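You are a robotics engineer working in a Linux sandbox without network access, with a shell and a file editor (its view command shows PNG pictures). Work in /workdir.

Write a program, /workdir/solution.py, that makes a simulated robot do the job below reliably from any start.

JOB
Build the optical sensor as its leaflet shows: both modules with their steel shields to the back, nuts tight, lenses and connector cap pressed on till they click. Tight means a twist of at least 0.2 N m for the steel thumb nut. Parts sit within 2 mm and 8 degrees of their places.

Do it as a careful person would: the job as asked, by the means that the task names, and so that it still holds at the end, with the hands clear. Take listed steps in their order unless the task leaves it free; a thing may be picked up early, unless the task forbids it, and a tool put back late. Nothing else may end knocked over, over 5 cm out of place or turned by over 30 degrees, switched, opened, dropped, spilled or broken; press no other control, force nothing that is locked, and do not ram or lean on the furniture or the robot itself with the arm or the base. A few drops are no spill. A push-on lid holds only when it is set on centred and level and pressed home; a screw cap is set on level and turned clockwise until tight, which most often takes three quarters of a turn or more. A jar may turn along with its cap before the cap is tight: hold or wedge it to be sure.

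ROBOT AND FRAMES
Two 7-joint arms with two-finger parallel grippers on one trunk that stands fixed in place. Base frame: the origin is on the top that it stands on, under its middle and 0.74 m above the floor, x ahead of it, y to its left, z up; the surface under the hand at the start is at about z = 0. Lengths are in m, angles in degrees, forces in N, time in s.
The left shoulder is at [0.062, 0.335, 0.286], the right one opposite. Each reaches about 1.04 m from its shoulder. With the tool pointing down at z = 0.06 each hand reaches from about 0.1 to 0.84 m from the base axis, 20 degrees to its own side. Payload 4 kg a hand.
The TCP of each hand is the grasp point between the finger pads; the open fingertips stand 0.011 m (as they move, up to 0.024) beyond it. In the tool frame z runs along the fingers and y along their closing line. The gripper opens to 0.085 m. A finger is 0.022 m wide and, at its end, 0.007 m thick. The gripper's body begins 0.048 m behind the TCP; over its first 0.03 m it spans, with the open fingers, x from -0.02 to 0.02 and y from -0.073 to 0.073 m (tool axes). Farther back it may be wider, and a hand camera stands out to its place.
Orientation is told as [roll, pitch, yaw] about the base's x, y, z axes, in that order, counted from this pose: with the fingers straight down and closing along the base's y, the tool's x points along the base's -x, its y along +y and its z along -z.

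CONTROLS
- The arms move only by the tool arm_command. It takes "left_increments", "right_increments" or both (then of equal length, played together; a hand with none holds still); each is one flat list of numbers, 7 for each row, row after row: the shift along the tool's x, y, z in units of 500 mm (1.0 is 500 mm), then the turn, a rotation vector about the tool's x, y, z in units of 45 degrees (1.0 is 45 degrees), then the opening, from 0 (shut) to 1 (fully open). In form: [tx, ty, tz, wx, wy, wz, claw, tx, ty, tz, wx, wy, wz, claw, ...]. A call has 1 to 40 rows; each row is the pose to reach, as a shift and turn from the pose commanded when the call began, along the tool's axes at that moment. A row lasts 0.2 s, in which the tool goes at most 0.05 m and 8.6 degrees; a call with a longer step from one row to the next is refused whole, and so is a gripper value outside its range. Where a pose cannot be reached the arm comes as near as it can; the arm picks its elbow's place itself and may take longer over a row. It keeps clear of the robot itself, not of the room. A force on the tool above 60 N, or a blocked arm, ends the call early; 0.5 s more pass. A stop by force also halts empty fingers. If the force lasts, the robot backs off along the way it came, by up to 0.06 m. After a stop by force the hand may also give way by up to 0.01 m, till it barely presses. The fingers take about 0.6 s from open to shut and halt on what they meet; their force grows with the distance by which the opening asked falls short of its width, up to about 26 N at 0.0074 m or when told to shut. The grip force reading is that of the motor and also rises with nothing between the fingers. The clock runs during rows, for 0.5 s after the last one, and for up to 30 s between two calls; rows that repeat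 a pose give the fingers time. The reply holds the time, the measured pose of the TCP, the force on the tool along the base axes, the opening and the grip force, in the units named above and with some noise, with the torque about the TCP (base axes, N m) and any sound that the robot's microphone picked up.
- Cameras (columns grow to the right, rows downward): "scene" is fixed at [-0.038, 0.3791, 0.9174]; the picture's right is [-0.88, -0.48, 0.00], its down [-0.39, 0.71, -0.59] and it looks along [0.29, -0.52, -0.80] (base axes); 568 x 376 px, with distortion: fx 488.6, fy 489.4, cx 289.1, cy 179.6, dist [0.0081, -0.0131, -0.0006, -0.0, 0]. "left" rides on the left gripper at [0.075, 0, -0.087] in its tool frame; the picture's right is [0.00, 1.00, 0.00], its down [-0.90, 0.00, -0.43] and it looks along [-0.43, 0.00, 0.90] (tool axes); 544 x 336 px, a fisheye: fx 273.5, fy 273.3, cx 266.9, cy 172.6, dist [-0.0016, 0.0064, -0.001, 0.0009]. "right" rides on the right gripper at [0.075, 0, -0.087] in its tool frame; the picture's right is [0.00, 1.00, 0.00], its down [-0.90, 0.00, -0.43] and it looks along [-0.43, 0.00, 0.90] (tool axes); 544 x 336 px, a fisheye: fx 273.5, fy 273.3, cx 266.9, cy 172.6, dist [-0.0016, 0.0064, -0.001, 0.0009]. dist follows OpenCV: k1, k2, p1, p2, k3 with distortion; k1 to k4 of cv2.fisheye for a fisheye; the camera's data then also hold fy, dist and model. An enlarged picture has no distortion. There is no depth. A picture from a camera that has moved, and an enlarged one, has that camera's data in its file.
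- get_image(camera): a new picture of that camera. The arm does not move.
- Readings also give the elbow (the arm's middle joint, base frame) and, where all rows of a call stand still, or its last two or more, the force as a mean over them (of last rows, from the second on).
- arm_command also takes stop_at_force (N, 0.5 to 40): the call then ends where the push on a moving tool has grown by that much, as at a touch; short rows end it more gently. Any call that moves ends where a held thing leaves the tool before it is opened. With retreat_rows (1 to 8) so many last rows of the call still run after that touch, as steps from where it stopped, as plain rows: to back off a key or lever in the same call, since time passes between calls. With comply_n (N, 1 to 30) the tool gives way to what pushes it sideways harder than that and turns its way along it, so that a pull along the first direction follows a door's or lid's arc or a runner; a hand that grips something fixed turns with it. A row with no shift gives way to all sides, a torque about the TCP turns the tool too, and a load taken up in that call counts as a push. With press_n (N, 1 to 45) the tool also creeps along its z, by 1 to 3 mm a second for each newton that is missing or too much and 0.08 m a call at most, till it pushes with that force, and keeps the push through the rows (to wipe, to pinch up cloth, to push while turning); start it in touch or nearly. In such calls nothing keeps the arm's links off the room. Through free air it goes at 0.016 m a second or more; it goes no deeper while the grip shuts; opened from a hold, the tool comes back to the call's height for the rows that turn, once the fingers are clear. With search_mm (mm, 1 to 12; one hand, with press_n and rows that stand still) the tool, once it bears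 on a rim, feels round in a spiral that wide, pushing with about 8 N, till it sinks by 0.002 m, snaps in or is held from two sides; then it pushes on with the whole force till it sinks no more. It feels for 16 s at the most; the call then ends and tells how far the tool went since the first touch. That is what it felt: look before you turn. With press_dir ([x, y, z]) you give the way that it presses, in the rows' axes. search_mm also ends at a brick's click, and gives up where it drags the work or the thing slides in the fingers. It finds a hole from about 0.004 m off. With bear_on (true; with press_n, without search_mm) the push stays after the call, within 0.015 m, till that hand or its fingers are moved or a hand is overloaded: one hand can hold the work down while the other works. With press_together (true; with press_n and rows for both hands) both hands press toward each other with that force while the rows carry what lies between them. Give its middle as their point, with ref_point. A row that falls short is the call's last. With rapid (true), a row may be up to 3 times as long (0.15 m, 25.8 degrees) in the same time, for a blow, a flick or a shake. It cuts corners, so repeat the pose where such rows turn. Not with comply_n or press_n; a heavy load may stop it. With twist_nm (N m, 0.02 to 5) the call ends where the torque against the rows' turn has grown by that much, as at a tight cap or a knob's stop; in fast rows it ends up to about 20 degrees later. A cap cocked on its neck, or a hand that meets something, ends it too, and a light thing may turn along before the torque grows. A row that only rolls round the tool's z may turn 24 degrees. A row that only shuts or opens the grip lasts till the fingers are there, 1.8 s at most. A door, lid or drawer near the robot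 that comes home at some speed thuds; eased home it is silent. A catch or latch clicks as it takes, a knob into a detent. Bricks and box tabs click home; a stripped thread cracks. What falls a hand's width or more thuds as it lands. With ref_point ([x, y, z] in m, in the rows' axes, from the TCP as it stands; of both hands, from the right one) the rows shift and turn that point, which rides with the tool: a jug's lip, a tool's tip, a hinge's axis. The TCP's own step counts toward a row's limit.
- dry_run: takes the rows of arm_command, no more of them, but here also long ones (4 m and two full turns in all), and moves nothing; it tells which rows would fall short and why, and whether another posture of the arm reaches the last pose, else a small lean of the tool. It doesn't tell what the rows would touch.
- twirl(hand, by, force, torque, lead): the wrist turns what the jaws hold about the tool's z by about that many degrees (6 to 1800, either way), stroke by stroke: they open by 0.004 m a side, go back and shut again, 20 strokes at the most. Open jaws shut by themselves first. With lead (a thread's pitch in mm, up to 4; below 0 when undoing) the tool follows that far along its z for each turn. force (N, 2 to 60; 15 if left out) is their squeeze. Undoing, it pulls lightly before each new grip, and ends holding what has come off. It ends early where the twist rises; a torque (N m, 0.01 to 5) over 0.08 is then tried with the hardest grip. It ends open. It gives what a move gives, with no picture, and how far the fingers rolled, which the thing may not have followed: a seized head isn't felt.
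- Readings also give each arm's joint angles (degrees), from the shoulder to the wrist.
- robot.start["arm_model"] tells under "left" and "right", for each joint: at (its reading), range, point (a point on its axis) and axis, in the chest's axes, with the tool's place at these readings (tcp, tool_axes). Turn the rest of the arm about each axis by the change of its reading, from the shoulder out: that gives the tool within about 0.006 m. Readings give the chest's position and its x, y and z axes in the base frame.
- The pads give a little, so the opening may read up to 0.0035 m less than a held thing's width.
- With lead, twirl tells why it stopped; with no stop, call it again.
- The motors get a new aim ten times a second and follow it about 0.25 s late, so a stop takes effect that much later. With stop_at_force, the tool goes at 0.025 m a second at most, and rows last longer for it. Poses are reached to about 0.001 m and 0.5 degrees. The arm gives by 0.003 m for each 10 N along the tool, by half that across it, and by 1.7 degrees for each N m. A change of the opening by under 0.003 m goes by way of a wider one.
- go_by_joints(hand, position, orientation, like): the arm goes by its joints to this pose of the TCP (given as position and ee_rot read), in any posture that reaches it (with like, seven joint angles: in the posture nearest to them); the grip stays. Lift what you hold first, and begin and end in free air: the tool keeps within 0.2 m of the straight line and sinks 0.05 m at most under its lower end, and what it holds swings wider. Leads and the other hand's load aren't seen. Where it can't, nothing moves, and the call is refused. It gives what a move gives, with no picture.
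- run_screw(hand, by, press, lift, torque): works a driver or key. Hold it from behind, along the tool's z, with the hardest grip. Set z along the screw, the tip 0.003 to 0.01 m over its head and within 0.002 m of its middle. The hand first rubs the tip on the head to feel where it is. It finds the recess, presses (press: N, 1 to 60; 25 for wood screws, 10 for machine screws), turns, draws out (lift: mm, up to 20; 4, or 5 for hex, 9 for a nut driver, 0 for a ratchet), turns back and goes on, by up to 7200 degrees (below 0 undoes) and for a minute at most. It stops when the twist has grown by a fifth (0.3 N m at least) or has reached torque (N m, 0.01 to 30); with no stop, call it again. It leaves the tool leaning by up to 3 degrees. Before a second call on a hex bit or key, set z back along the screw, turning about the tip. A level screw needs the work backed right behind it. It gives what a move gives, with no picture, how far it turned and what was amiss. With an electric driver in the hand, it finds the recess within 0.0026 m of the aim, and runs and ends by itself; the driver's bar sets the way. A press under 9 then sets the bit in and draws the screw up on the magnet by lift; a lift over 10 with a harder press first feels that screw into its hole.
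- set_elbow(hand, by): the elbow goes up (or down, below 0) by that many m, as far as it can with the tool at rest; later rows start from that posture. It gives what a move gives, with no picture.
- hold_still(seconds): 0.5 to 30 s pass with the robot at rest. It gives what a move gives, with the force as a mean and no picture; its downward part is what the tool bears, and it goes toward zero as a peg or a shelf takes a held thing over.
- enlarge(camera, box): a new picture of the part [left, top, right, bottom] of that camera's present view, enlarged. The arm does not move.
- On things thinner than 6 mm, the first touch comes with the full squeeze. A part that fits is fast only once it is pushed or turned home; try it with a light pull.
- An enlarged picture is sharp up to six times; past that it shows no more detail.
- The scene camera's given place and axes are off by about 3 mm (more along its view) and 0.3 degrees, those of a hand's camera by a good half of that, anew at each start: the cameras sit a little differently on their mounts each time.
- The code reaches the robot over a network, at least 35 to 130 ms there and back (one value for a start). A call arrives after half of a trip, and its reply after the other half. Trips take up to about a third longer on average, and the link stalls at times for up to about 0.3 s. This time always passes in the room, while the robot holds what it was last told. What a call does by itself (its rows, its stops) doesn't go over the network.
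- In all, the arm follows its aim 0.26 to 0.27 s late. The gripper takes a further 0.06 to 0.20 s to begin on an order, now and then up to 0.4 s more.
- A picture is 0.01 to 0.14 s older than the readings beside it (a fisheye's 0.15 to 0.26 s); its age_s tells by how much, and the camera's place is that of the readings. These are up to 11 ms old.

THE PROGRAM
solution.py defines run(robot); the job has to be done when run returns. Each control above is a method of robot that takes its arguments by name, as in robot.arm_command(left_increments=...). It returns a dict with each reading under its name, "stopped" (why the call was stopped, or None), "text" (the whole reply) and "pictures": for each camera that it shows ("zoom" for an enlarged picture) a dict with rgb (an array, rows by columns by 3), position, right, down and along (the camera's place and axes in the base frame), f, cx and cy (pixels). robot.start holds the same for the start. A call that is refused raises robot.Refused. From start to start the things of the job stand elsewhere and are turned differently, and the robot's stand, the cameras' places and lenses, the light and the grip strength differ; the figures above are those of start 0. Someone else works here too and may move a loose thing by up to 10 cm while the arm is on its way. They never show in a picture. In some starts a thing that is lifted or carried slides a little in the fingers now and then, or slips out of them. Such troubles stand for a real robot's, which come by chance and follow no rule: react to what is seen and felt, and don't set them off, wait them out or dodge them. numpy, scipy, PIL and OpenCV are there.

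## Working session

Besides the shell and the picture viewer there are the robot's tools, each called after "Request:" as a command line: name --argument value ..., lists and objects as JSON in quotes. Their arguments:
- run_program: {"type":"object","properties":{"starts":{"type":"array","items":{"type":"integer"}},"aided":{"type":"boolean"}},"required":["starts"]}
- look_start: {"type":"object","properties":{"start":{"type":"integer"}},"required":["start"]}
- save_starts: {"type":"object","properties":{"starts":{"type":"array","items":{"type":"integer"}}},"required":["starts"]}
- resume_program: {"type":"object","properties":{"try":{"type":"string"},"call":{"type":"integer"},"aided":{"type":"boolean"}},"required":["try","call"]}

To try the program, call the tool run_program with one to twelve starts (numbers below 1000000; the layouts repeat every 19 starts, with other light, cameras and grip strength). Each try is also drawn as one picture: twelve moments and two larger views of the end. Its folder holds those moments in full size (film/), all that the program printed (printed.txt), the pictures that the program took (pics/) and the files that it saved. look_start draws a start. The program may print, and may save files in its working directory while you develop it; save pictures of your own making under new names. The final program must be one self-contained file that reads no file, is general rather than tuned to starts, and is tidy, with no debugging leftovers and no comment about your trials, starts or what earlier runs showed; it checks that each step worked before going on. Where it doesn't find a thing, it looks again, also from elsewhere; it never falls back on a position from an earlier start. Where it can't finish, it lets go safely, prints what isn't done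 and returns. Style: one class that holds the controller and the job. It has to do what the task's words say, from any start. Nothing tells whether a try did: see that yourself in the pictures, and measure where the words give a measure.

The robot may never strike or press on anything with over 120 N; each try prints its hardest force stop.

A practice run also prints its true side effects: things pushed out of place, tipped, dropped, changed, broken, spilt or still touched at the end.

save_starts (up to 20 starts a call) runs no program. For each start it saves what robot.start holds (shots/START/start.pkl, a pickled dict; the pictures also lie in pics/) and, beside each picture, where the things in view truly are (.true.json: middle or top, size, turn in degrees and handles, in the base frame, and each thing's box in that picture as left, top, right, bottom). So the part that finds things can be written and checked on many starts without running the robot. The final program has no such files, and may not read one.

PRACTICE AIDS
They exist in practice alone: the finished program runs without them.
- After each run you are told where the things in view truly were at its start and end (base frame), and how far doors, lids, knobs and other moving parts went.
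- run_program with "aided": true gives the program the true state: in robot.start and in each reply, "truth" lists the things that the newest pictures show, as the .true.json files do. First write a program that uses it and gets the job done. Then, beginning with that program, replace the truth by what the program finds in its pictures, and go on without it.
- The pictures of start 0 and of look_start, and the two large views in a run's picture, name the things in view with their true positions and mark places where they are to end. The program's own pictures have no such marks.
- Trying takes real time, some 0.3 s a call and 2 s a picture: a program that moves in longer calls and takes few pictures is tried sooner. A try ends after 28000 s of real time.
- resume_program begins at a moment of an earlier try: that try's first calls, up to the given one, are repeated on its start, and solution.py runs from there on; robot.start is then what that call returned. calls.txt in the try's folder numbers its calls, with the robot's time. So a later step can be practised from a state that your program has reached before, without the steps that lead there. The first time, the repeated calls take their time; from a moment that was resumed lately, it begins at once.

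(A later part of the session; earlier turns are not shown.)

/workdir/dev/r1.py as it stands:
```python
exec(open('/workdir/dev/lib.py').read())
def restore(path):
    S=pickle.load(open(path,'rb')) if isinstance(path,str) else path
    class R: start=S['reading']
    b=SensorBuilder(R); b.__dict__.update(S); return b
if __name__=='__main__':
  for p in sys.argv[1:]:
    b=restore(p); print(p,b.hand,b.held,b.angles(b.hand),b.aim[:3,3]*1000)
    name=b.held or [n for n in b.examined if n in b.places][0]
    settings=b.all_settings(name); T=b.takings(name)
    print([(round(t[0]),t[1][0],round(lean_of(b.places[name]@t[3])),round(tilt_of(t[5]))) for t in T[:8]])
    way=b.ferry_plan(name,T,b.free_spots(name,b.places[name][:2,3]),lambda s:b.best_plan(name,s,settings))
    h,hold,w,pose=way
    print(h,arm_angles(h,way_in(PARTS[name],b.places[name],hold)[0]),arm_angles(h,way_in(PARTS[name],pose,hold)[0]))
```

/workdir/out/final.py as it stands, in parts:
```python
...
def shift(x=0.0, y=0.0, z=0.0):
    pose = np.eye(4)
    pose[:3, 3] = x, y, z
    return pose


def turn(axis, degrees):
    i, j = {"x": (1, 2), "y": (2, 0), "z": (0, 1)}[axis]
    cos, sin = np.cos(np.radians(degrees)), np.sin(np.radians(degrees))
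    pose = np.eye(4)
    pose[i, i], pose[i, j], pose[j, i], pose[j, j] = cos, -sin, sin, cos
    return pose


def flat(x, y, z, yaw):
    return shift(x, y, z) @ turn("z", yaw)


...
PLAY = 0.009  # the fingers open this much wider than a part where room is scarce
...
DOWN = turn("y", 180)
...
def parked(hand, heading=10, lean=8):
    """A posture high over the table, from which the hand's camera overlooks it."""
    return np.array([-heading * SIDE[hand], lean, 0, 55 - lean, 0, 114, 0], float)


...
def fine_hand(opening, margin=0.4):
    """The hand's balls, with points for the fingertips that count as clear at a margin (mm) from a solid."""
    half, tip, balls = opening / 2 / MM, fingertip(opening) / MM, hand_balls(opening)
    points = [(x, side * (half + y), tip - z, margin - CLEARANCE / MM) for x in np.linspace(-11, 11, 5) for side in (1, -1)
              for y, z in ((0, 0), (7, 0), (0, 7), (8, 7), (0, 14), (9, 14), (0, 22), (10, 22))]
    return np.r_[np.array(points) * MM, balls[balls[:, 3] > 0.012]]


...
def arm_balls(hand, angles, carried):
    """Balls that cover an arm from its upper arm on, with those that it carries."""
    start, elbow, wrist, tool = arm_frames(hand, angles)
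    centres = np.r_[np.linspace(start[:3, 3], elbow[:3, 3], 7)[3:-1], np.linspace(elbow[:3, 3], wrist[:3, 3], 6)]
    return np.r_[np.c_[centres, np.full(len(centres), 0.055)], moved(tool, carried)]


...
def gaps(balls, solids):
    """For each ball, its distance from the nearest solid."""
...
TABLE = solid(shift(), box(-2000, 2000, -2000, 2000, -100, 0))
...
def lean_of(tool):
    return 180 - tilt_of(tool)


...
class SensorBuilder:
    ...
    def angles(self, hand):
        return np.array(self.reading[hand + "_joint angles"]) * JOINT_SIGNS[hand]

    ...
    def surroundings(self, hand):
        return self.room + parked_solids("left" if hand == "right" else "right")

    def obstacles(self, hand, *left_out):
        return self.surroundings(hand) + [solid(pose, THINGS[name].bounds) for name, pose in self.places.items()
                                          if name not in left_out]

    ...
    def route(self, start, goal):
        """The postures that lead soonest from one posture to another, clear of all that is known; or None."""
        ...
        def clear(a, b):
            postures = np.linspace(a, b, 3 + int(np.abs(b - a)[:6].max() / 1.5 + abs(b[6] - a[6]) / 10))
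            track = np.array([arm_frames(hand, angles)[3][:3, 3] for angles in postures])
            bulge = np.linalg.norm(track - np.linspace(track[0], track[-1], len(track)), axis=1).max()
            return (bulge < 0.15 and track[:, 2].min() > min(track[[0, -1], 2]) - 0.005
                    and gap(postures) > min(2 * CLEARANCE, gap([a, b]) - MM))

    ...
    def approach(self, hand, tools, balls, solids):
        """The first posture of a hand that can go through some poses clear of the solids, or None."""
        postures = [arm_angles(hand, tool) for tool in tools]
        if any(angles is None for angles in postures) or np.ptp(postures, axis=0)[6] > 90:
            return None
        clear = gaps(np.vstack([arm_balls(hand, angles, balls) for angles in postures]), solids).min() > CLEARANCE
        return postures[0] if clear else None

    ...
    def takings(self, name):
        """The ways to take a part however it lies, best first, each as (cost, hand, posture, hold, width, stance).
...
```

Request:
run_program --starts '[55,61,62,63,65,66,67,68,69,70,71,74]'

```text
start 55: the program ran to its end; ended at 1398 s after 532 calls; force stops 0; side effects: none; picture: runs/031_start55/film.png
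truly, at the start (base frame, m): sensor base middle [0.183, 0.019, 0.028], turned 24.0 degrees; orange gasket middle [0.34, 0.056, 0.013], turned -67.0 degrees; circuit board middle [-0.005, 0.147, 0.006], turned 29.0 degrees; light baffle middle [0.125, 0.183, 0.009], turned 113.0 degrees; sensor hood middle [0.305, -0.216, 0.015], turned -74.0 degrees; red emitter module middle [0.124, 0.109, 0.005], turned 88.0 degrees; yellow receiver module middle [0.259, 0.185, 0.005], turned -154.0 degrees; red lens barrel middle [0.237, -0.085, 0.009], turned 154.0 degrees; steel thumb nut middle [0.307, -0.107, 0.008], turned 63.0 degrees; yellow lens barrel middle [-0.007, -0.27, 0.009], turned -13.0 degrees; steel thumb nut middle [0.353, -0.117, 0.008], turned -170.0 degrees; connector cap middle [0.218, -0.335, 0.009], turned -60.0 degrees; sensor leaflet middle [0.532, -0.049, 0.133], turned -90.0 degrees; gasket rest middle [0.34, 0.056, 0.005], turned -67.0 degrees
truly, at the end (base frame, m): sensor base middle [0.207, 0.043, 0.028], turned -133.0 degrees; orange gasket middle [0.222, 0.057, 0.01], turned -133.0 degrees; light baffle middle [0.221, 0.057, 0.029], turned 47.0 degrees; sensor hood middle [0.221, 0.057, 0.028], turned -133.0 degrees; red emitter module middle [0.234, 0.071, 0.025], turned -133.0 degrees; yellow receiver module middle [0.209, 0.043, 0.025], turned -133.0 degrees; red lens barrel middle [0.234, 0.071, 0.048], turned 120.0 degrees; steel thumb nut middle [0.256, 0.095, 0.05], turned 48.0 degrees; yellow lens barrel middle [0.208, 0.043, 0.048], turned 51.0 degrees; steel thumb nut middle [0.185, 0.02, 0.05], turned 83.0 degrees; connector cap middle [0.16, -0.007, 0.021], turned -17.0 degrees
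Setback: the second nut isn't where it was
Setback: the base has moved
Setback: the arm has no clear way
Setback: the arm has no clear way
Setback: the arm has no clear way
The sensor is built.

start 61: the program ran to its end; ended at 1077 s after 400 calls; force stops 0; side effects: none; picture: runs/031_start61/film.png
truly, at the start (base frame, m): sensor base middle [0.429, -0.176, 0.028], turned 119.0 degrees; orange gasket middle [0.396, 0.025, 0.013], turned -90.0 degrees; circuit board middle [0.481, 0.097, 0.006], turned -109.0 degrees; light baffle middle [0.307, 0.131, 0.009], turned 58.0 degrees; sensor hood middle [0.112, -0.152, 0.015], turned 41.0 degrees; red emitter module middle [0.223, -0.102, 0.005], turned 122.0 degrees; yellow receiver module middle [0.117, 0.105, 0.005], turned 83.0 degrees; red lens barrel middle [0.506, -0.42, 0.009], turned -173.0 degrees; steel thumb nut middle [0.405, -0.466, 0.008], turned -112.0 degrees; yellow lens barrel middle [0.24, -0.3, 0.009], turned 83.0 degrees; steel thumb nut middle [0.27, -0.243, 0.008], turned -96.0 degrees; connector cap middle [0.269, -0.148, 0.009], turned -122.0 degrees; sensor leaflet middle [0.632, -0.149, 0.133], turned -90.0 degrees; gasket rest middle [0.396, 0.025, 0.005], turned -90.0 degrees
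truly, at the end (base frame, m): sensor base middle [0.429, -0.176, 0.028], turned 119.0 degrees; orange gasket middle [0.438, -0.193, 0.01], turned -61.0 degrees; circuit board middle [0.438, -0.193, 0.018], turned 119.0 degrees; light baffle middle [0.439, -0.194, 0.029], turned -61.0 degrees; sensor hood middle [0.439, -0.194, 0.028], turned 118.0 degrees; red emitter module middle [0.447, -0.211, 0.025], turned 119.0 degrees; yellow receiver module middle [0.429, -0.177, 0.025], turned 119.0 degrees; red lens barrel middle [0.448, -0.21, 0.048], turned -128.0 degrees; steel thumb nut middle [0.413, -0.148, 0.05], turned -129.0 degrees; yellow lens barrel middle [0.43, -0.177, 0.048], turned 114.0 degrees; steel thumb nut middle [0.463, -0.239, 0.05], turned -100.0 degrees; connector cap middle [0.396, -0.116, 0.021], turned -118.0 degrees
Setback: the cap has left the fingers
The sensor is built.

start 62: the program ran to its end; ended at 1337 s after 495 calls; force stops 0; side effects: none; picture: runs/031_start62/film.png
truly, at the start (base frame, m): sensor base middle [0.419, -0.191, 0.028], turned 177.0 degrees; orange gasket middle [0.398, 0.018, 0.013], turned -55.0 degrees; circuit board middle [0.514, 0.147, 0.006], turned -144.0 degrees; light baffle middle [0.375, -0.105, 0.009], turned 46.0 degrees; sensor hood middle [0.198, -0.355, 0.015], turned 74.0 degrees; red emitter module middle [0.153, 0.087, 0.005], turned 38.0 degrees; yellow receiver module middle [0.239, 0.14, 0.005], turned 148.0 degrees; red lens barrel middle [0.315, -0.274, 0.009], turned -106.0 degrees; steel thumb nut middle [0.495, -0.11, 0.008], turned -152.0 degrees; yellow lens barrel middle [0.431, -0.296, 0.009], turned -151.0 degrees; steel thumb nut middle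 [0.388, -0.542, 0.008], turned -2.0 degrees; connector cap middle [0.375, -0.274, 0.009], turned 155.0 degrees; sensor leaflet middle [0.63, -0.157, 0.133], turned -88.0 degrees; gasket rest middle [0.398, 0.018, 0.005], turned -55.0 degrees
truly, at the end (base frame, m): sensor base middle [0.419, -0.191, 0.028], turned 177.0 degrees; orange gasket middle [0.438, -0.193, 0.01], turned -3.0 degrees; circuit board middle [0.438, -0.192, 0.018], turned 177.0 degrees; light baffle middle [0.438, -0.192, 0.029], turned -3.0 degrees; sensor hood middle [0.438, -0.192, 0.028], turned 177.0 degrees; red emitter module middle [0.457, -0.193, 0.025], turned 177.0 degrees; yellow receiver module middle [0.419, -0.191, 0.025], turned 177.0 degrees; red lens barrel middle [0.457, -0.193, 0.048], turned -91.0 degrees; steel thumb nut middle [0.49, -0.195, 0.05], turned 92.0 degrees; yellow lens barrel middle [0.42, -0.191, 0.048], turned -147.0 degrees; steel thumb nut middle [0.387, -0.189, 0.05], turned 7.0 degrees; connector cap middle [0.351, -0.187, 0.021], turned 170.0 degrees
Setback: the first nut has left the fingers
Setback: the fingers didn't close on the first nut as they should
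The sensor is built.

start 63: the program ran to its end; ended at 1032 s after 410 calls; force stops 0; side effects: none; picture: runs/031_start63/film.png
truly, at the start (base frame, m): sensor base middle [0.311, 0.166, 0.028], turned -77.0 degrees; orange gasket middle [0.465, 0.37, 0.013], turned -80.0 degrees; circuit board middle [0.367, 0.421, 0.006], turned 108.0 degrees; light baffle middle [0.121, 0.243, 0.009], turned 178.0 degrees; sensor hood middle [0.442, 0.024, 0.015], turned 121.0 degrees; red emitter module middle [0.334, 0.289, 0.005], turned 70.0 degrees; yellow receiver module middle [0.397, 0.121, 0.005], turned 115.0 degrees; red lens barrel middle [0.135, -0.115, 0.009], turned 128.0 degrees; steel thumb nut middle [0.299, -0.141, 0.008], turned -133.0 degrees; yellow lens barrel middle [0.227, -0.068, 0.009], turned 139.0 degrees; steel thumb nut middle [0.191, 0.223, 0.008], turned -59.0 degrees; connector cap middle [0.391, 0.223, 0.009], turned 83.0 degrees; sensor leaflet middle [0.632, 0.151, 0.133], turned -90.0 degrees; gasket rest middle [0.465, 0.37, 0.005], turned -80.0 degrees
truly, at the end (base frame, m): sensor base middle [0.308, 0.166, 0.028], turned -79.0 degrees; orange gasket middle [0.305, 0.185, 0.01], turned -79.0 degrees; circuit board middle [0.304, 0.185, 0.018], turned -79.0 degrees; light baffle middle [0.304, 0.185, 0.029], turned -79.0 degrees; sensor hood middle [0.304, 0.184, 0.028], turned -79.0 degrees; red emitter module middle [0.301, 0.204, 0.025], turned -79.0 degrees; yellow receiver module middle [0.308, 0.167, 0.025], turned -79.0 degrees; red lens barrel middle [0.3, 0.203, 0.048], turned -145.0 degrees; steel thumb nut middle [0.315, 0.134, 0.05], turned -157.0 degrees; yellow lens barrel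 middle [0.308, 0.166, 0.048], turned -157.0 degrees; steel thumb nut middle [0.295, 0.236, 0.05], turned -103.0 degrees; connector cap middle [0.322, 0.099, 0.021], turned 74.0 degrees
Setback: the hood isn't where it was
The sensor is built.

start 65: the program ran to its end; ended at 1483 s after 624 calls; force stops 0; side effects: none; picture: runs/031_start65/film.png
truly, at the start (base frame, m): sensor base middle [0.415, -0.208, 0.028], turned -23.0 degrees; orange gasket middle [0.401, 0.016, 0.013], turned -73.0 degrees; circuit board middle [0.304, -0.076, 0.006], turned 73.0 degrees; light baffle middle [0.203, -0.091, 0.009], turned -66.0 degrees; sensor hood middle [0.236, -0.307, 0.015], turned 26.0 degrees; red emitter module middle [0.436, -0.096, 0.005], turned -54.0 degrees; yellow receiver module middle [0.149, 0.093, 0.005], turned -28.0 degrees; red lens barrel middle [0.443, -0.522, 0.009], turned -126.0 degrees; steel thumb nut middle [0.247, -0.159, 0.008], turned -102.0 degrees; yellow lens barrel middle [0.216, -0.428, 0.009], turned 30.0 degrees; steel thumb nut middle [0.318, -0.494, 0.008], turned -142.0 degrees; connector cap middle [0.121, -0.103, 0.009], turned 161.0 degrees; gasket rest middle [0.401, 0.016, 0.005], turned -73.0 degrees; sensor leaflet middle [0.626, -0.171, 0.133], turned -91.0 degrees
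truly, at the end (base frame, m): sensor base middle [0.415, -0.208, 0.028], turned -25.0 degrees; orange gasket middle [0.396, -0.2, 0.01], turned -25.0 degrees; circuit board middle [0.397, -0.2, 0.018], turned -25.0 degrees; light baffle middle [0.397, -0.2, 0.029], turned 155.0 degrees; sensor hood middle [0.397, -0.2, 0.028], turned -24.0 degrees; red emitter module middle [0.38, -0.192, 0.025], turned -24.0 degrees; yellow receiver module middle [0.414, -0.207, 0.025], turned -25.0 degrees; red lens barrel middle [0.379, -0.192, 0.048], turned -53.0 degrees; steel thumb nut middle [0.35, -0.178, 0.05], turned -97.0 degrees; yellow lens barrel middle [0.414, -0.208, 0.048], turned 65.0 degrees; steel thumb nut middle [0.444, -0.222, 0.05], turned -162.0 degrees; connector cap middle [0.477, -0.237, 0.021], turned -136.0 degrees
Setback: the yellow module isn't where it was
Setback: the second nut has left the fingers
Setback: the second nut has left the fingers
Setback: the fingers didn't close on the second nut as they should
The sensor is built.

start 66: the program ran to its end; ended at 964 s after 376 calls; force stops 0; side effects: none; picture: runs/031_start66/film.png
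truly, at the start (base frame, m): sensor base middle [0.251, -0.194, 0.028], turned -94.0 degrees; orange gasket middle [0.299, 0.202, 0.013], turned -82.0 degrees; circuit board middle [0.413, 0.175, 0.006], turned 70.0 degrees; light baffle middle [0.324, -0.155, 0.009], turned 133.0 degrees; sensor hood middle [0.468, -0.035, 0.015], turned -95.0 degrees; red emitter module middle [0.227, -0.043, 0.005], turned 120.0 degrees; yellow receiver module middle [0.193, 0.309, 0.005], turned 108.0 degrees; red lens barrel middle [0.354, -0.099, 0.009], turned 148.0 degrees; steel thumb nut middle [0.471, 0.077, 0.008], turned -160.0 degrees; yellow lens barrel middle [0.427, -0.272, 0.009], turned -149.0 degrees; steel thumb nut middle [0.358, 0.026, 0.008], turned 136.0 degrees; connector cap middle [0.391, -0.145, 0.009], turned -175.0 degrees; sensor leaflet middle [0.632, 0.051, 0.133], turned -90.0 degrees; gasket rest middle [0.299, 0.202, 0.005], turned -82.0 degrees
truly, at the end (base frame, m): sensor base middle [0.251, -0.195, 0.028], turned -96.0 degrees; orange gasket middle [0.254, -0.176, 0.01], turned -97.0 degrees; circuit board middle [0.253, -0.175, 0.018], turned -96.0 degrees; light baffle middle [0.253, -0.175, 0.029], turned 84.0 degrees; sensor hood middle [0.253, -0.176, 0.028], turned -96.0 degrees; red emitter module middle [0.255, -0.156, 0.025], turned -96.0 degrees; yellow receiver module middle [0.251, -0.194, 0.025], turned -96.0 degrees; red lens barrel middle [0.255, -0.157, 0.048], turned 127.0 degrees; steel thumb nut middle [0.247, -0.227, 0.05], turned 117.0 degrees; yellow lens barrel middle [0.251, -0.195, 0.048], turned -122.0 degrees; steel thumb nut middle [0.259, -0.124, 0.05], turned 82.0 degrees; connector cap middle [0.243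, -0.263, 0.021], turned -174.0 degrees
The sensor is built.

start 67: the program ran to its end; ended at 1030 s after 413 calls; force stops 0; side effects: none; picture: runs/031_start67/film.png
truly, at the start (base frame, m): sensor base middle [0.351, 0.061, 0.028], turned -146.0 degrees; orange gasket middle [0.404, 0.218, 0.013], turned -100.0 degrees; circuit board middle [0.26, 0.472, 0.006], turned 136.0 degrees; light baffle middle [0.097, 0.024, 0.009], turned -175.0 degrees; sensor hood middle [0.39, -0.233, 0.015], turned -93.0 degrees; red emitter module middle [0.19, 0.139, 0.005], turned 126.0 degrees; yellow receiver module middle [0.216, 0.396, 0.005], turned -41.0 degrees; red lens barrel middle [0.207, 0.033, 0.009], turned -171.0 degrees; steel thumb nut middle [0.376, -0.113, 0.008], turned -90.0 degrees; yellow lens barrel middle [0.402, -0.342, 0.009], turned -65.0 degrees; steel thumb nut middle [0.112, -0.063, 0.008], turned -140.0 degrees; connector cap middle [0.286, -0.076, 0.009], turned 140.0 degrees; sensor leaflet middle [0.567, 0.059, 0.133], turned -93.0 degrees; gasket rest middle [0.404, 0.218, 0.005], turned -100.0 degrees
truly, at the end (base frame, m): sensor base middle [0.352, 0.06, 0.028], turned -146.0 degrees; orange gasket middle [0.367, 0.07, 0.01], turned -147.0 degrees; circuit board middle [0.368, 0.07, 0.018], turned -146.0 degrees; sensor hood middle [0.368, 0.07, 0.028], turned -146.0 degrees; red emitter module middle [0.384, 0.081, 0.025], turned -146.0 degrees; yellow receiver module middle [0.352, 0.06, 0.025], turned -146.0 degrees; red lens barrel middle [0.384, 0.081, 0.048], turned -143.0 degrees; steel thumb nut middle [0.324, 0.042, 0.05], turned -88.0 degrees; yellow lens barrel middle [0.353,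 0.06, 0.048], turned 34.0 degrees; steel thumb nut middle [0.411, 0.099, 0.05], turned 136.0 degrees; connector cap middle [0.294, 0.022, 0.021], turned 138.0 degrees
The sensor is built.

start 68: the program ran to its end; ended at 1613 s after 654 calls; force stops 0; side effects: none; picture: runs/031_start68/film.png
truly, at the start (base frame, m): sensor base middle [0.433, -0.163, 0.028], turned -2.0 degrees; orange gasket middle [0.419, 0.057, 0.013], turned -90.0 degrees; circuit board middle [0.376, -0.064, 0.006], turned 62.0 degrees; light baffle middle [0.426, 0.213, 0.009], turned -57.0 degrees; sensor hood middle [0.304, -0.496, 0.015], turned 18.0 degrees; red emitter module middle [0.343, -0.258, 0.005], turned -122.0 degrees; yellow receiver module middle [0.274, 0.196, 0.005], turned 148.0 degrees; red lens barrel middle [0.412, -0.314, 0.009], turned 165.0 degrees; steel thumb nut middle [0.386, -0.408, 0.008], turned -122.0 degrees; yellow lens barrel middle [0.243, -0.374, 0.009], turned 166.0 degrees; steel thumb nut middle [0.351, 0.019, 0.008], turned -7.0 degrees; connector cap middle [0.309, -0.317, 0.009], turned 52.0 degrees; gasket rest middle [0.419, 0.057, 0.005], turned -90.0 degrees; sensor leaflet middle [0.632, -0.149, 0.133], turned -90.0 degrees
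truly, at the end (base frame, m): sensor base middle [0.434, -0.162, 0.028], turned -2.0 degrees; orange gasket middle [0.414, -0.161, 0.01], turned 178.0 degrees; circuit board middle [0.414, -0.161, 0.018], turned -2.0 degrees; light baffle middle [0.415, -0.161, 0.029], turned -2.0 degrees; sensor hood middle [0.415, -0.161, 0.028], turned -2.0 degrees; red emitter module middle [0.395, -0.16, 0.025], turned -2.0 degrees; yellow receiver module middle [0.433, -0.162, 0.025], turned -2.0 degrees; red lens barrel middle [0.396, -0.16, 0.048], turned -176.0 degrees; steel thumb nut middle [0.466, -0.163, 0.05], turned -140.0 degrees; yellow lens barrel middle [0.434, -0.161, 0.048], turned 167.0 degrees; steel thumb nut middle [0.362, -0.16, 0.05], turned -30.0 degrees; connector cap middle [0.502, -0.165, 0.021], turned 48.0 degrees
Setback: the board isn't where it was
Setback: the baffle has left the fingers
Setback: the fingers met something on the way to the baffle
Setback: the first nut has left the fingers
The sensor is built.

start 69: the program ran to its end; ended at 1004 s after 410 calls; force stops 0; side effects: none; picture: runs/031_start69/film.png
truly, at the start (base frame, m): sensor base middle [0.367, -0.169, 0.028], turned -148.0 degrees; orange gasket middle [0.368, 0.155, 0.013], turned -100.0 degrees; circuit board middle [0.199, -0.176, 0.006], turned 154.0 degrees; light baffle middle [0.18, 0.236, 0.009], turned -60.0 degrees; sensor hood middle [0.389, -0.474, 0.015], turned 116.0 degrees; red emitter module middle [0.319, -0.07, 0.005], turned -168.0 degrees; yellow receiver module middle [0.359, -0.021, 0.005], turned -139.0 degrees; red lens barrel middle [0.225, -0.272, 0.009], turned 152.0 degrees; steel thumb nut middle [0.421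, -0.339, 0.008], turned 136.0 degrees; yellow lens barrel middle [0.502, -0.28, 0.009], turned -128.0 degrees; steel thumb nut middle [0.264, -0.328, 0.008], turned 177.0 degrees; connector cap middle [0.304, -0.272, 0.009], turned 92.0 degrees; sensor leaflet middle [0.579, 0.004, 0.133], turned -92.0 degrees; gasket rest middle [0.368, 0.155, 0.005], turned -100.0 degrees
truly, at the end (base frame, m): sensor base middle [0.365, -0.168, 0.028], turned -149.0 degrees; orange gasket middle [0.383, -0.158, 0.01], turned -149.0 degrees; circuit board middle [0.382, -0.158, 0.018], turned -149.0 degrees; light baffle middle [0.382, -0.158, 0.029], turned -150.0 degrees; sensor hood middle [0.383, -0.158, 0.028], turned -150.0 degrees; red emitter module middle [0.399, -0.149, 0.025], turned -149.0 degrees; yellow receiver module middle [0.365, -0.168, 0.025], turned -149.0 degrees; red lens barrel middle [0.399, -0.148, 0.048], turned -175.0 degrees; steel thumb nut middle [0.338, -0.185, 0.05], turned 133.0 degrees; yellow lens barrel middle [0.366, -0.167, 0.048], turned -49.0 degrees; steel thumb nut middle [0.427, -0.131, 0.05], turned 174.0 degrees; connector cap middle [0.307, -0.204, 0.021], turned 75.0 degrees
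Setback: the board isn't where it was
The sensor is built.

start 70: the program ran to its end; ended at 1203 s after 482 calls; force stops 0; side effects: none; picture: runs/031_start70/film.png
truly, at the start (base frame, m): sensor base middle [0.315, -0.167, 0.028], turned -172.0 degrees; orange gasket middle [0.316, 0.022, 0.013], turned -101.0 degrees; circuit board middle [0.156, 0.064, 0.006], turned -166.0 degrees; light baffle middle [0.333, -0.373, 0.009], turned 70.0 degrees; sensor hood middle [0.198, -0.404, 0.015], turned 39.0 degrees; red emitter module middle [0.164, -0.208, 0.005], turned -115.0 degrees; yellow receiver module middle [0.315, 0.261, 0.005], turned -34.0 degrees; red lens barrel middle [0.448, -0.196, 0.009], turned 28.0 degrees; steel thumb nut middle [0.229, -0.075, 0.008], turned -73.0 degrees; yellow lens barrel middle [0.449, -0.434, 0.009], turned 172.0 degrees; steel thumb nut middle [0.206, -0.289, 0.008], turned 119.0 degrees; connector cap middle [0.398, -0.262, 0.009], turned 36.0 degrees; gasket rest middle [0.316, 0.022, 0.005], turned -101.0 degrees; sensor leaflet middle [0.604, -0.086, 0.133], turned -89.0 degrees
truly, at the end (base frame, m): sensor base middle [0.316, -0.169, 0.028], turned -173.0 degrees; orange gasket middle [0.334, -0.166, 0.01], turned -173.0 degrees; circuit board middle [0.335, -0.166, 0.018], turned -173.0 degrees; light baffle middle [0.335, -0.166, 0.029], turned -173.0 degrees; sensor hood middle [0.335, -0.167, 0.028], turned -173.0 degrees; red emitter module middle [0.354, -0.164, 0.025], turned -172.0 degrees; yellow receiver module middle [0.316, -0.169, 0.025], turned -173.0 degrees; red lens barrel middle [0.354, -0.165, 0.048], turned -10.0 degrees; steel thumb nut middle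 [0.283, -0.173, 0.05], turned -105.0 degrees; yellow lens barrel middle [0.316, -0.169, 0.048], turned -167.0 degrees; steel thumb nut middle [0.387, -0.16, 0.05], turned 73.0 degrees; connector cap middle [0.248, -0.177, 0.021], turned 59.0 degrees
Setback: the gasket has left the fingers
Setback: the red module has left the fingers
The sensor is built.

start 71: the program ran to its end; ended at 1131 s after 454 calls; force stops 0; side effects: none; picture: runs/031_start71/film.png
truly, at the start (base frame, m): sensor base middle [0.24, 0.003, 0.028], turned -112.0 degrees; orange gasket middle [0.324, 0.217, 0.013], turned -89.0 degrees; circuit board middle [0.16, -0.147, 0.006], turned -90.0 degrees; light baffle middle [0.124, 0.089, 0.009], turned 27.0 degrees; sensor hood middle [0.283, -0.391, 0.015], turned 40.0 degrees; red emitter module middle [0.267, 0.32, 0.005], turned 62.0 degrees; yellow receiver module middle [0.155, 0.378, 0.005], turned -145.0 degrees; red lens barrel middle [0.307, -0.129, 0.009], turned 104.0 degrees; steel thumb nut middle [0.075, -0.202, 0.008], turned -41.0 degrees; yellow lens barrel middle [0.285, -0.192, 0.009], turned 0.0 degrees; steel thumb nut middle [0.137, 0.144, 0.008], turned 64.0 degrees; connector cap middle [0.199, 0.163, 0.009], turned -85.0 degrees; sensor leaflet middle [0.508, 0.001, 0.133], turned -83.0 degrees; gasket rest middle [0.324, 0.217, 0.005], turned -89.0 degrees
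truly, at the end (base frame, m): sensor base middle [0.24, 0.004, 0.028], turned -113.0 degrees; orange gasket middle [0.247, 0.023, 0.01], turned -113.0 degrees; circuit board middle [0.247, 0.022, 0.018], turned -113.0 degrees; light baffle middle [0.247, 0.022, 0.029], turned 67.0 degrees; sensor hood middle [0.248, 0.022, 0.028], turned -113.0 degrees; red emitter module middle [0.255, 0.039, 0.025], turned -113.0 degrees; yellow receiver module middle [0.241, 0.005, 0.025], turned -113.0 degrees; red lens barrel middle [0.255, 0.04, 0.048], turned 77.0 degrees; steel thumb nut middle [0.227, -0.026, 0.05], turned -43.0 degrees; yellow lens barrel middle [0.241, 0.005, 0.048], turned -23.0 degrees; steel thumb nut middle [0.267, 0.07, 0.05], turned 27.0 degrees; connector cap middle [0.214, -0.059, 0.021], turned -63.0 degrees
The sensor is built.

start 74: the program ran to its end; ended at 1235 s after 467 calls; force stops 0; side effects: none; picture: runs/031_start74/film.png
truly, at the start (base frame, m): sensor base middle [0.183, 0.019, 0.028], turned 24.0 degrees; orange gasket middle [0.34, 0.056, 0.013], turned -67.0 degrees; circuit board middle [-0.005, 0.147, 0.006], turned 29.0 degrees; light baffle middle [0.125, 0.183, 0.009], turned 113.0 degrees; sensor hood middle [0.305, -0.216, 0.015], turned -74.0 degrees; red emitter module middle [0.124, 0.109, 0.005], turned 88.0 degrees; yellow receiver module middle [0.259, 0.185, 0.005], turned -154.0 degrees; red lens barrel middle [0.237, -0.085, 0.009], turned 154.0 degrees; steel thumb nut middle [0.307, -0.107, 0.008], turned 63.0 degrees; yellow lens barrel middle [-0.007, -0.27, 0.009], turned -13.0 degrees; steel thumb nut middle [0.353, -0.117, 0.008], turned -170.0 degrees; connector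 cap middle [0.218, -0.335, 0.009], turned -60.0 degrees; sensor leaflet middle [0.532, -0.049, 0.133], turned -90.0 degrees; gasket rest middle [0.34, 0.056, 0.005], turned -67.0 degrees
truly, at the end (base frame, m): sensor base middle [0.199, 0.041, 0.028], turned -122.0 degrees; orange gasket middle [0.209, 0.057, 0.01], turned -122.0 degrees; light baffle middle [0.21, 0.058, 0.029], turned 60.0 degrees; sensor hood middle [0.209, 0.057, 0.028], turned -121.0 degrees; red emitter module middle [0.219, 0.074, 0.025], turned -121.0 degrees; yellow receiver module middle [0.2, 0.041, 0.025], turned -121.0 degrees; red lens barrel middle [0.219, 0.074, 0.048], turned 175.0 degrees; steel thumb nut middle [0.237, 0.102, 0.05], turned 85.0 degrees; yellow lens barrel middle [0.199, 0.041, 0.048], turned 65.0 degrees; steel thumb nut middle [0.182, 0.013, 0.05], turned 131.0 degrees; connector cap middle [0.163, -0.017, 0.021], turned 3.0 degrees
Setback: the arm has no clear way
Setback: the arm has no clear way
Setback: the arm has no clear way
Setback: the arm has no clear way
The sensor is built.
```

```bash
cd /workdir; cat out/fake17.txt; grep -n "no clear way" -B6 runs/031_start74/log.txt | cut -c1-150 | head -60; grep -n "no clear way" -A26 runs/031_start74/log.txt | tail -28 | cut -c1-150; ls runs/031_start74/*.pkl runs/031_start55/*.pkl
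```

```text
   Setback: the arm has no clear way
17 cpu 169 sim 866 swings 49 via 7 [base L 0.19,0.02 t0] L [board R~15 0.20,0.26 t0] R R R R L L L L [yellow lens [yellow lens R~45 0.14,-0.22 t0] L L
291-  926 #361 inspect red lens v90 s=0.98/0.98 base [-0.5  0.3  0.1] own [-0.3 -0.   2.6]  
292-  926 #361 BUILT red lens
293-  926 #361 PICK yellow lens right lean 45 open 33 from [  -6.7 -266.3   -0. ]
294-  949 #362    . go_ l  [429.4 265.2 579.7] F [0.2, -0.1, 0.7] w33.2 g0  
295-  950 #363    . arm l  [429.5 265.  579.6] F [-0.9, -0.9, -0.6] w0.1 g29  
296-  951 #364    . arm r  [ 429.1 -264.4  579.2] F [0.1, -0.4, -0.2] w32.7 g0  
297:  951 #364 SETBACK RuntimeError('the arm has no clear way')
298-  951 #364 PICK yellow lens right lean 45 open 33 from [  -6.7 -266.3   -0. ]
299-  982 #365    . arm r  [ 429.1 -264.4  579.2] F [-0.2, -0.7, -0.2] w32.7 g0  
300:  982 #365 SETBACK RuntimeError('the arm has no clear way')
301-  982 #365 survey ['base']
302- 1013 #366    . go_ r  [ 429.1 -264.4  579.2] F [-0.2, -0.3, 0.9] w32.7 g0  
303- 1014 #367    . arm r  [ 429.1 -264.4  579.1] F [-0.2, -0.7, 0.2] w0.1 g31  
304- 1015 #386 surveyed v91..108
305- 1015 #386 PICK yellow lens right lean 45 open 33 from [  -8.  -270.4   -0. ]
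306- 1049 #387    . arm r  [ 429.1 -264.4  579.1] F [0.6, -0.7, -0.1] w32.9 g0  
307: 1049 #387 SETBACK RuntimeError('the arm has no clear way')
308- 1049 #387 PICK yellow lens right lean 45 open 33 from [  -8.  -270.4   -0. ]
309- 1080 #388    . arm r  [ 429.1 -264.4  579.1] F [0.6, -0.3, -0.5] w32.9 g0  
310: 1080 #388 SETBACK RuntimeError('the arm has no clear way')
309- 1080 #388    . arm r  [ 429.1 -264.4  579.1] F [0.6, -0.3, -0.5] w32.9 g0  
310: 1080 #388 SETBACK RuntimeError('the arm has no clear way')
311- 1080 #388 PICK yellow lens right lean 45 open 33 from [  -8.  -270.4   -0. ]
312- 1110 #389    . arm r  [ 429.1 -264.4  579.1] F [0.1, 1.3, -0.1] w32.9 g0  
313- 1114 #390    . go_ r  [ 405.4 -110.1  340.3] F [0.6, 0.1, 0.0] w32.9 g0  
314- 1117 #391    . go_ r  [  -4.7 -261.1   96.1] F [0.6, 0.6, 0.3] w32.9 g0  
315- 1118 #393 spot yellow lens v109 s=0.99 moved [ 1.6 -0.5 13.2] 
316- 1119 #394    . arm r  [  -3.8 -261.1   95.7] F [-0.6, -0.8, 0.0] w32.9 g0  
317- 1122 #395    . arm r {'stop_at_force': 5} [  -3.8 -260.    56.9] F [0.1, 0.5, -0.2] w32.9 g0  
318- 1125 #396    . arm r {'stop_at_force': 4} [  -3.5 -260.4   26.5] F [0.2, 0.0, -1.5] w32.9 g0  
319- 1126 #397    . arm r  [  -3.5 -260.5   26.5] F [0.3, -0.2, 0.5] w24.2 g38  
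320- 1127 #398    . arm r  [  -2.9 -261.1   35.4] F [-0.1, 0.4, 0.6] w24.2 g39  
321- 1129 #399    . arm r  [  -3.2 -260.1   96.9] F [-0.9, -1.0, -0.6] w24.2 g40  
322- 1129 #399 PUT yellow lens [ 140. -220.    0.] tilt 0 lean 45
323- 1130 #400    . go_ r  [ 142.5 -210.9   96.6] F [0.8, -0.5, -0.7] w24.2 g39  
324- 1133 #401    . arm r {'stop_at_force': 5} [ 142.3 -211.5   56.2] F [0.4, -0.3, 0.1] w24.2 g39  
325- 1137 #402    . arm r {'stop_at_force': 3} [ 141.9 -209.8   26.4] F [-0.6, -0.4, -0.2] w24.2 g39  stopped in row 17 (right hand): the force on the
326- 1138 #403    . arm r {'stop_at_force': 3} [ 141.9 -209.7   26.4] F [-0.6, -0.3, 0.7] w24.2 g39  stopped in row 2 (right hand): the force on the t
327- 1139 #404    . arm r  [ 142.6 -210.5   26.4] F [-0.2, 0.1, 0.4] w33.5 g0  
328- 1140 #405    . arm r  [ 142.4 -210.6   51.7] F [-0.5, 0.0, -0.2] w33.5 g0  
329- 1142 #406    . arm r  [ 142.7 -211.6   95.1] F [0.0, 0.5, -0.2] w33.5 g0  
330- 1143 #408 spot yellow lens v110 s=0.99 moved [-0.5 -0.5  4. ] 
331- 1146 #409    . go_ r  [384.8 -79.5 340.2] F [-0.2, 0.0, -0.3] w33.5 g0  
332- 1148 #410    . go_ r  [ 428.9 -265.4  579.3] F [0.0, 0.0, 0.0] w33.5 g0  
333- 1150 #411    . arm r  [ 429.5 -264.8  579.4] F [-0.6, 0.4, -0.2] w0.2 g31  
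334- 1150 #411 PICK yellow lens left lean 0 open 40 from [ 139.3 -219.9   -0. ]
335- 1151 #412    . arm l  [429.5 265.  579.6] F [0.6, 0.2, 0.9] w39.8 g0  
336- 1154 #413    . go_ l  [413.8 -50.9 339.3] F [-0.5, 0.0, 0.0] w39.8 g0  
runs/031_start55/cases.pkl
runs/031_start55/state327.pkl
runs/031_start55/state383.pkl
runs/031_start55/state429.pkl
runs/031_start55/state430.pkl
runs/031_start55/state452.pkl
runs/031_start55/views.pkl
runs/031_start74/cases.pkl
runs/031_start74/state364.pkl
runs/031_start74/state365.pkl
runs/031_start74/state387.pkl
runs/031_start74/state388.pkl
runs/031_start74/views.pkl
```

```bash
cd /workdir && cat > /tmp/t3.py <<'E'
exec(open('/workdir/dev/r1.py').read().split("if __name__")[0])
import time
b=restore('/workdir/runs/031_start74/state364.pkl')
name='yellow lens'
T=b.takings(name)
for cost,hand,start,hold,w,stance in T[:14]:
    b.opening=w+PLAY
    carried=b.carried(); solids=b.obstacles(hand)+[TABLE]
    balls=arm_balls(hand,start,carried)
    G=[gaps(balls,[s]) for s in solids]; i=np.argmin([g.min() for g in G])
    t=time.time(); r=b.route(b.angles(hand),start) if hand==b.hand else 'other'
    print(round(cost),hand,start,'lean %.0f'%lean_of(b.places[name]@hold),'gap %.1f'%(G[i].min()*1000),'solid',i,'ball',G[i].argmin(),None if r is None else len(r),'%.1f'%(time.time()-t))
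E
python3 /tmp/t3.py
```

```text
54 right [163.19  36.57   0.   133.1   -9.04  55.18  -2.28] lean 45 gap 13.6 solid 5 ball 16 None 65.8
54 right [152.32  36.87   0.   131.5   -5.41  56.57  -1.54] lean 45 gap 18.2 solid 5 ball 16 None 95.5
56 right [141.58  37.04   0.   130.68  -1.79  57.27  -0.54] lean 45 gap 23.6 solid 5 ball 16 None 76.2
59 right [ 86.62  35.75   0.   138.52  16.38  50.48   2.28] lean 45 gap 7.4 solid 5 ball 11 2 0.2
```

```bash
cd /workdir && cat > /tmp/t4.py <<'E'
exec(open('/workdir/dev/r1.py').read().split("if __name__")[0])
import time
b=restore('/workdir/runs/031_start74/state364.pkl')
rng=np.random.default_rng(int(sys.argv[1]))
calls=[0]
_sw=shortest_way
def shortest_way(stops,clear):
    n=[0]
    def c(a,b):
        n[0]+=1
        if n[0]>250: raise TimeoutError
        return clear(a,b)
    try: return _sw(stops,c)
    except TimeoutError: return None
    finally: calls[0]+=n[0]
t0=time.time()
while time.time()-t0<500:
    x,y=rng.uniform(-0.1,0.16),rng.uniform(-0.6,0.3)
    lean=rng.choice([0,15,30,45,60])
    tool=flat(x,y,0.095,rng.uniform(0,360))@turn('y',lean)@turn('z',rng.choice([0,180]))@DOWN
    b.opening=0.035
    a=b.approach('right',[tool,shift(z=-0.04)@tool,shift(z=-0.07)@tool],fine_hand(0.035),b.surroundings('right'))
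    if a is None or abs(a[0])<70: continue
    calls[0]=0; t=time.time(); r=b.route(parked('right'),a)
    print('%.0f'%a[0],a[1:],'xy %.2f %.2f lean'%(x,y),lean,None if r is None else len(r),calls[0],'%.1f'%(time.time()-t),flush=True)
E
python3 /tmp/t4.py 1 > out/t4a.txt & python3 /tmp/t4.py 2 > out/t4b.txt; wait; cat out/t4?.txt | wc -l; cat out/t4?.txt | grep None | sort -n | cut -c1-130; cat out/t4?.txt | grep -v None | awk '{h=int($1/10)*10; n[h]++; if($(NF-1)>m[h])m[h]=$(NF-1)} END{for(h in n)print h,n[h],m[h]}' | sort -n
```

```text
287
-164 [ 25.85   0.   137.83  19.07  45.04  10.57] xy -0.05 -0.44 lean 30 None 502 17.2
-163 [ 49.19   0.   138.78  45.67  54.25  -6.58] xy 0.04 -0.52 lean 60 None 502 13.5
-163 [ 50.67   0.   113.91  -7.82  75.27  -2.4 ] xy -0.09 -0.33 lean 60 None 502 12.7
-162 [ 35.69   0.   141.57  27.02  47.43   1.76] xy 0.03 -0.45 lean 45 None 502 15.9
-161 [ 36.11   0.   137.14  56.73  48.44   7.99] xy -0.05 -0.57 lean 45 None 502 15.7
-160 [ 51.56   0.   109.84  14.9   77.91   5.43] xy -0.08 -0.46 lean 60 None 502 17.3
-160 [ 52.39   0.   106.41  28.61  78.29  11.53] xy -0.10 -0.54 lean 60 None 502 10.6
-158 [ 49.41   0.   121.16  -8.94  69.31  -1.68] xy -0.06 -0.33 lean 60 None 502 8.6
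-157 [ 37.04   0.   131.51  28.6   54.82   7.73] xy -0.02 -0.49 lean 45 None 502 13.1
-152 [ 49.37   0.   121.45   1.43  69.18   0.26] xy -0.03 -0.38 lean 60 None 502 13.0
-151 [ 37.69   0.   128.43  31.27  56.47  10.14] xy -0.01 -0.52 lean 45 None 502 12.1
-150 [ 26.48   0.   135.93 -13.2   46.91  -7.93] xy -0.08 -0.35 lean 30 None 502 9.5
-149 [ 19.27   0.   137.71   2.5   37.97   3.78] xy -0.09 -0.43 lean 15 None 502 13.3
-149 [ 29.05   0.   128.68  31.79  47.09  23.54] xy -0.07 -0.55 lean 30 None 502 20.3
-147 [ 48.71   0.   134.11  32.57  57.62  -1.75] xy 0.07 -0.49 lean 60 None 502 18.3
-146 [ 49.5    0.   140.47 -46.12  52.79   8.28] xy -0.09 -0.22 lean 60 None 502 13.6
-146 [ 51.32   0.   110.85   3.42  77.79   1.21] xy -0.06 -0.43 lean 60 None 502 9.7
-144 [ 25.69   0.   138.34 -11.34  45.53  -6.21] xy -0.06 -0.37 lean 30 None 502 8.4
-144 [ 39.77   0.   120.35  11.92  64.34   5.7 ] xy -0.04 -0.47 lean 45 None 502 9.2
-142 [ 37.26   0.   130.43 -15.97  56.75  -4.76] xy -0.07 -0.34 lean 45 None 502 8.4
-141 [ 49.17   0.   138.65  33.24  53.35  -4.94] xy 0.11 -0.46 lean 60 None 502 12.4
-138 [ 29.39   0.   127.75  -2.18  52.84  -1.7 ] xy -0.08 -0.44 lean 30 None 502 9.6
-137 [ 19.54   0.   137.12   8.76  37.69  13.47] xy -0.06 -0.48 lean 15 None 502 17.4
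-135 [ 27.98   0.   131.61   3.37  50.35   2.35] xy -0.04 -0.45 lean 30 None 408 7.9
-132 [ 25.3    0.   139.56  23.24  43.42  11.89] xy 0.03 -0.48 lean 30 None 408 11.9
-125 [ 17.82   0.   136.03   0.    26.15 164.43] xy -0.10 -0.55 lean 0 None 325 9.9
-124 [ 18.69   0.   138.94  24.76  32.41  38.01] xy -0.00 -0.55 lean 15 None 412 13.5
-124 [ 26.43   0.   136.09 -17.19  46.35 -10.23] xy -0.07 -0.41 lean 30 None 315 9.9
-117 [ 19.36   0.   137.53 -13.72  36.56 -21.09] xy -0.07 -0.49 lean 15 None 317 8.5
-116 [ 19.35   0.   137.53 -20.1   34.72 -31.42] xy -0.09 -0.49 lean 15 None 319 11.2
133 [ 26.71   0.   135.25  15.92  47.03   9.78] xy -0.08 -0.27 lean 30 None 420 8.3
133 [ 27.66   0.   132.51   7.74  49.55   5.24] xy -0.07 -0.24 lean 30 None 420 9.7
135 [ 28.95   0.   128.93   7.53  51.82   5.66] xy -0.08 -0.23 lean 30 None 479 18.5
137 [ 29.6    0.   127.17 -26.49  49.4  -20.59] xy -0.03 -0.10 lean 30 None 502 13.0
137 [ 30.73   0.   124.19 -15.36  53.65 -12.97] xy -0.05 -0.14 lean 30 None 502 19.6
137 [ 55.64   0.    94.94 -15.81  88.19  -8.89] xy -0.06 -0.10 lean 60 None 502 17.4
138 [ 38.78   0.   123.98   7.95  62.03   3.32] xy -0.07 -0.26 lean 45 None 502 9.1
139 [ 48.75   0.   127.64 -23.15  63.31  -1.64] xy 0.06 -0.19 lean 60 None 502 8.9
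141 [ 19.9    0.   136.37  -9.89  37.9  -15.48] xy -0.07 -0.18 lean 15 None 502 14.4
143 [ 30.05   0.   125.97 -17.89  52.14 -14.46] xy -0.06 -0.15 lean 30 None 502 21.0
144 [ 25.17   0.   139.97 -14.01  44.24  -7.13] xy -0.00 -0.22 lean 30 None 502 12.9
144 [ 29.22   0.   128.21 -34.24  46.47 -25.59] xy -0.06 -0.09 lean 30 None 502 13.9
144 [ 30.74   0.   124.16 -15.28  53.68 -12.91] xy -0.07 -0.15 lean 30 None 502 21.4
145 [ 40.66   0.   117.32  -4.23  66.94  -2.24] xy -0.07 -0.21 lean 45 None 502 18.1
145 [ 51.82   0.   108.71 -25.39  77.37  -9.5 ] xy -0.03 -0.11 lean 60 None 502 14.0
146 [ 31.46   0.   122.3  -14.2   54.95 -12.53] xy -0.09 -0.16 lean 30 None 502 20.4
149 [ 28.6    0.   129.89 -39.01  44.15 -27.49] xy -0.08 -0.09 lean 30 None 502 12.9
149 [ 41.81   0.   113.59 -31.18  64.99 -17.74] xy -0.08 -0.08 lean 45 None 502 21.5
150 [ 30.33   0.   125.24 -23.58  51.19 -19.33] xy -0.08 -0.13 lean 30 None 502 15.4
150 [ 48.79   0.   135.32 -36.11  56.65   2.8 ] xy 0.07 -0.16 lean 60 None 502 10.8
152 [ 36.16   0.   136.75  20.55  51.59   3.51] xy -0.06 -0.37 lean 45 None 502 17.8
152 [ 39.42   0.   121.62 -35.02  59.69 -15.3 ] xy -0.06 -0.09 lean 45 None 502 15.7
153 [ 37.71   0.   128.35 -65.25  49.49 -18.02] xy -0.10 -0.01 lean 45 None 502 18.2
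155 [ 40.08   0.   119.27 -18.2   64.34  -8.96] xy -0.07 -0.17 lean 45 None 502 17.5
155 [ 49.82   0.   118.48   0.52  71.71   0.12] xy -0.05 -0.28 lean 60 None 502 12.3
156 [ 50.54   0.   114.52  -1.78  74.93  -0.53] xy -0.06 -0.27 lean 60 None 502 16.6
157 [ 36.74   0.   133.1   21.94  54.32   5.35] xy -0.08 -0.37 lean 45 None 502 17.8
157 [ 37.18   0.   130.81  15.52  56.5    4.52] xy -0.07 -0.35 lean 45 None 502 13.0
160 [ 37.32   0.   130.15 -20.63  56.58  -6.2 ] xy -0.02 -0.20 lean 45 None 502 16.4
161 [ 26.78   0.   135.04 -38.87  42.32 -23.05] xy -0.09 -0.14 lean 30 None 502 24.3
161 [ 50.04   0.   117.15   7.76  72.67   1.98] xy -0.07 -0.33 lean 60 None 502 16.5
162 [ 36.15   0.   136.85 -41.63  50.06  -6.58] xy -0.02 -0.14 lean 45 None 502 16.0
162 [ 40.17   0.   118.96 -16.18  64.82  -8.07] xy -0.09 -0.20 lean 45 None 502 16.9
70 83 14
80 80 43
90 59 77
100 1 4
140 1 493
```

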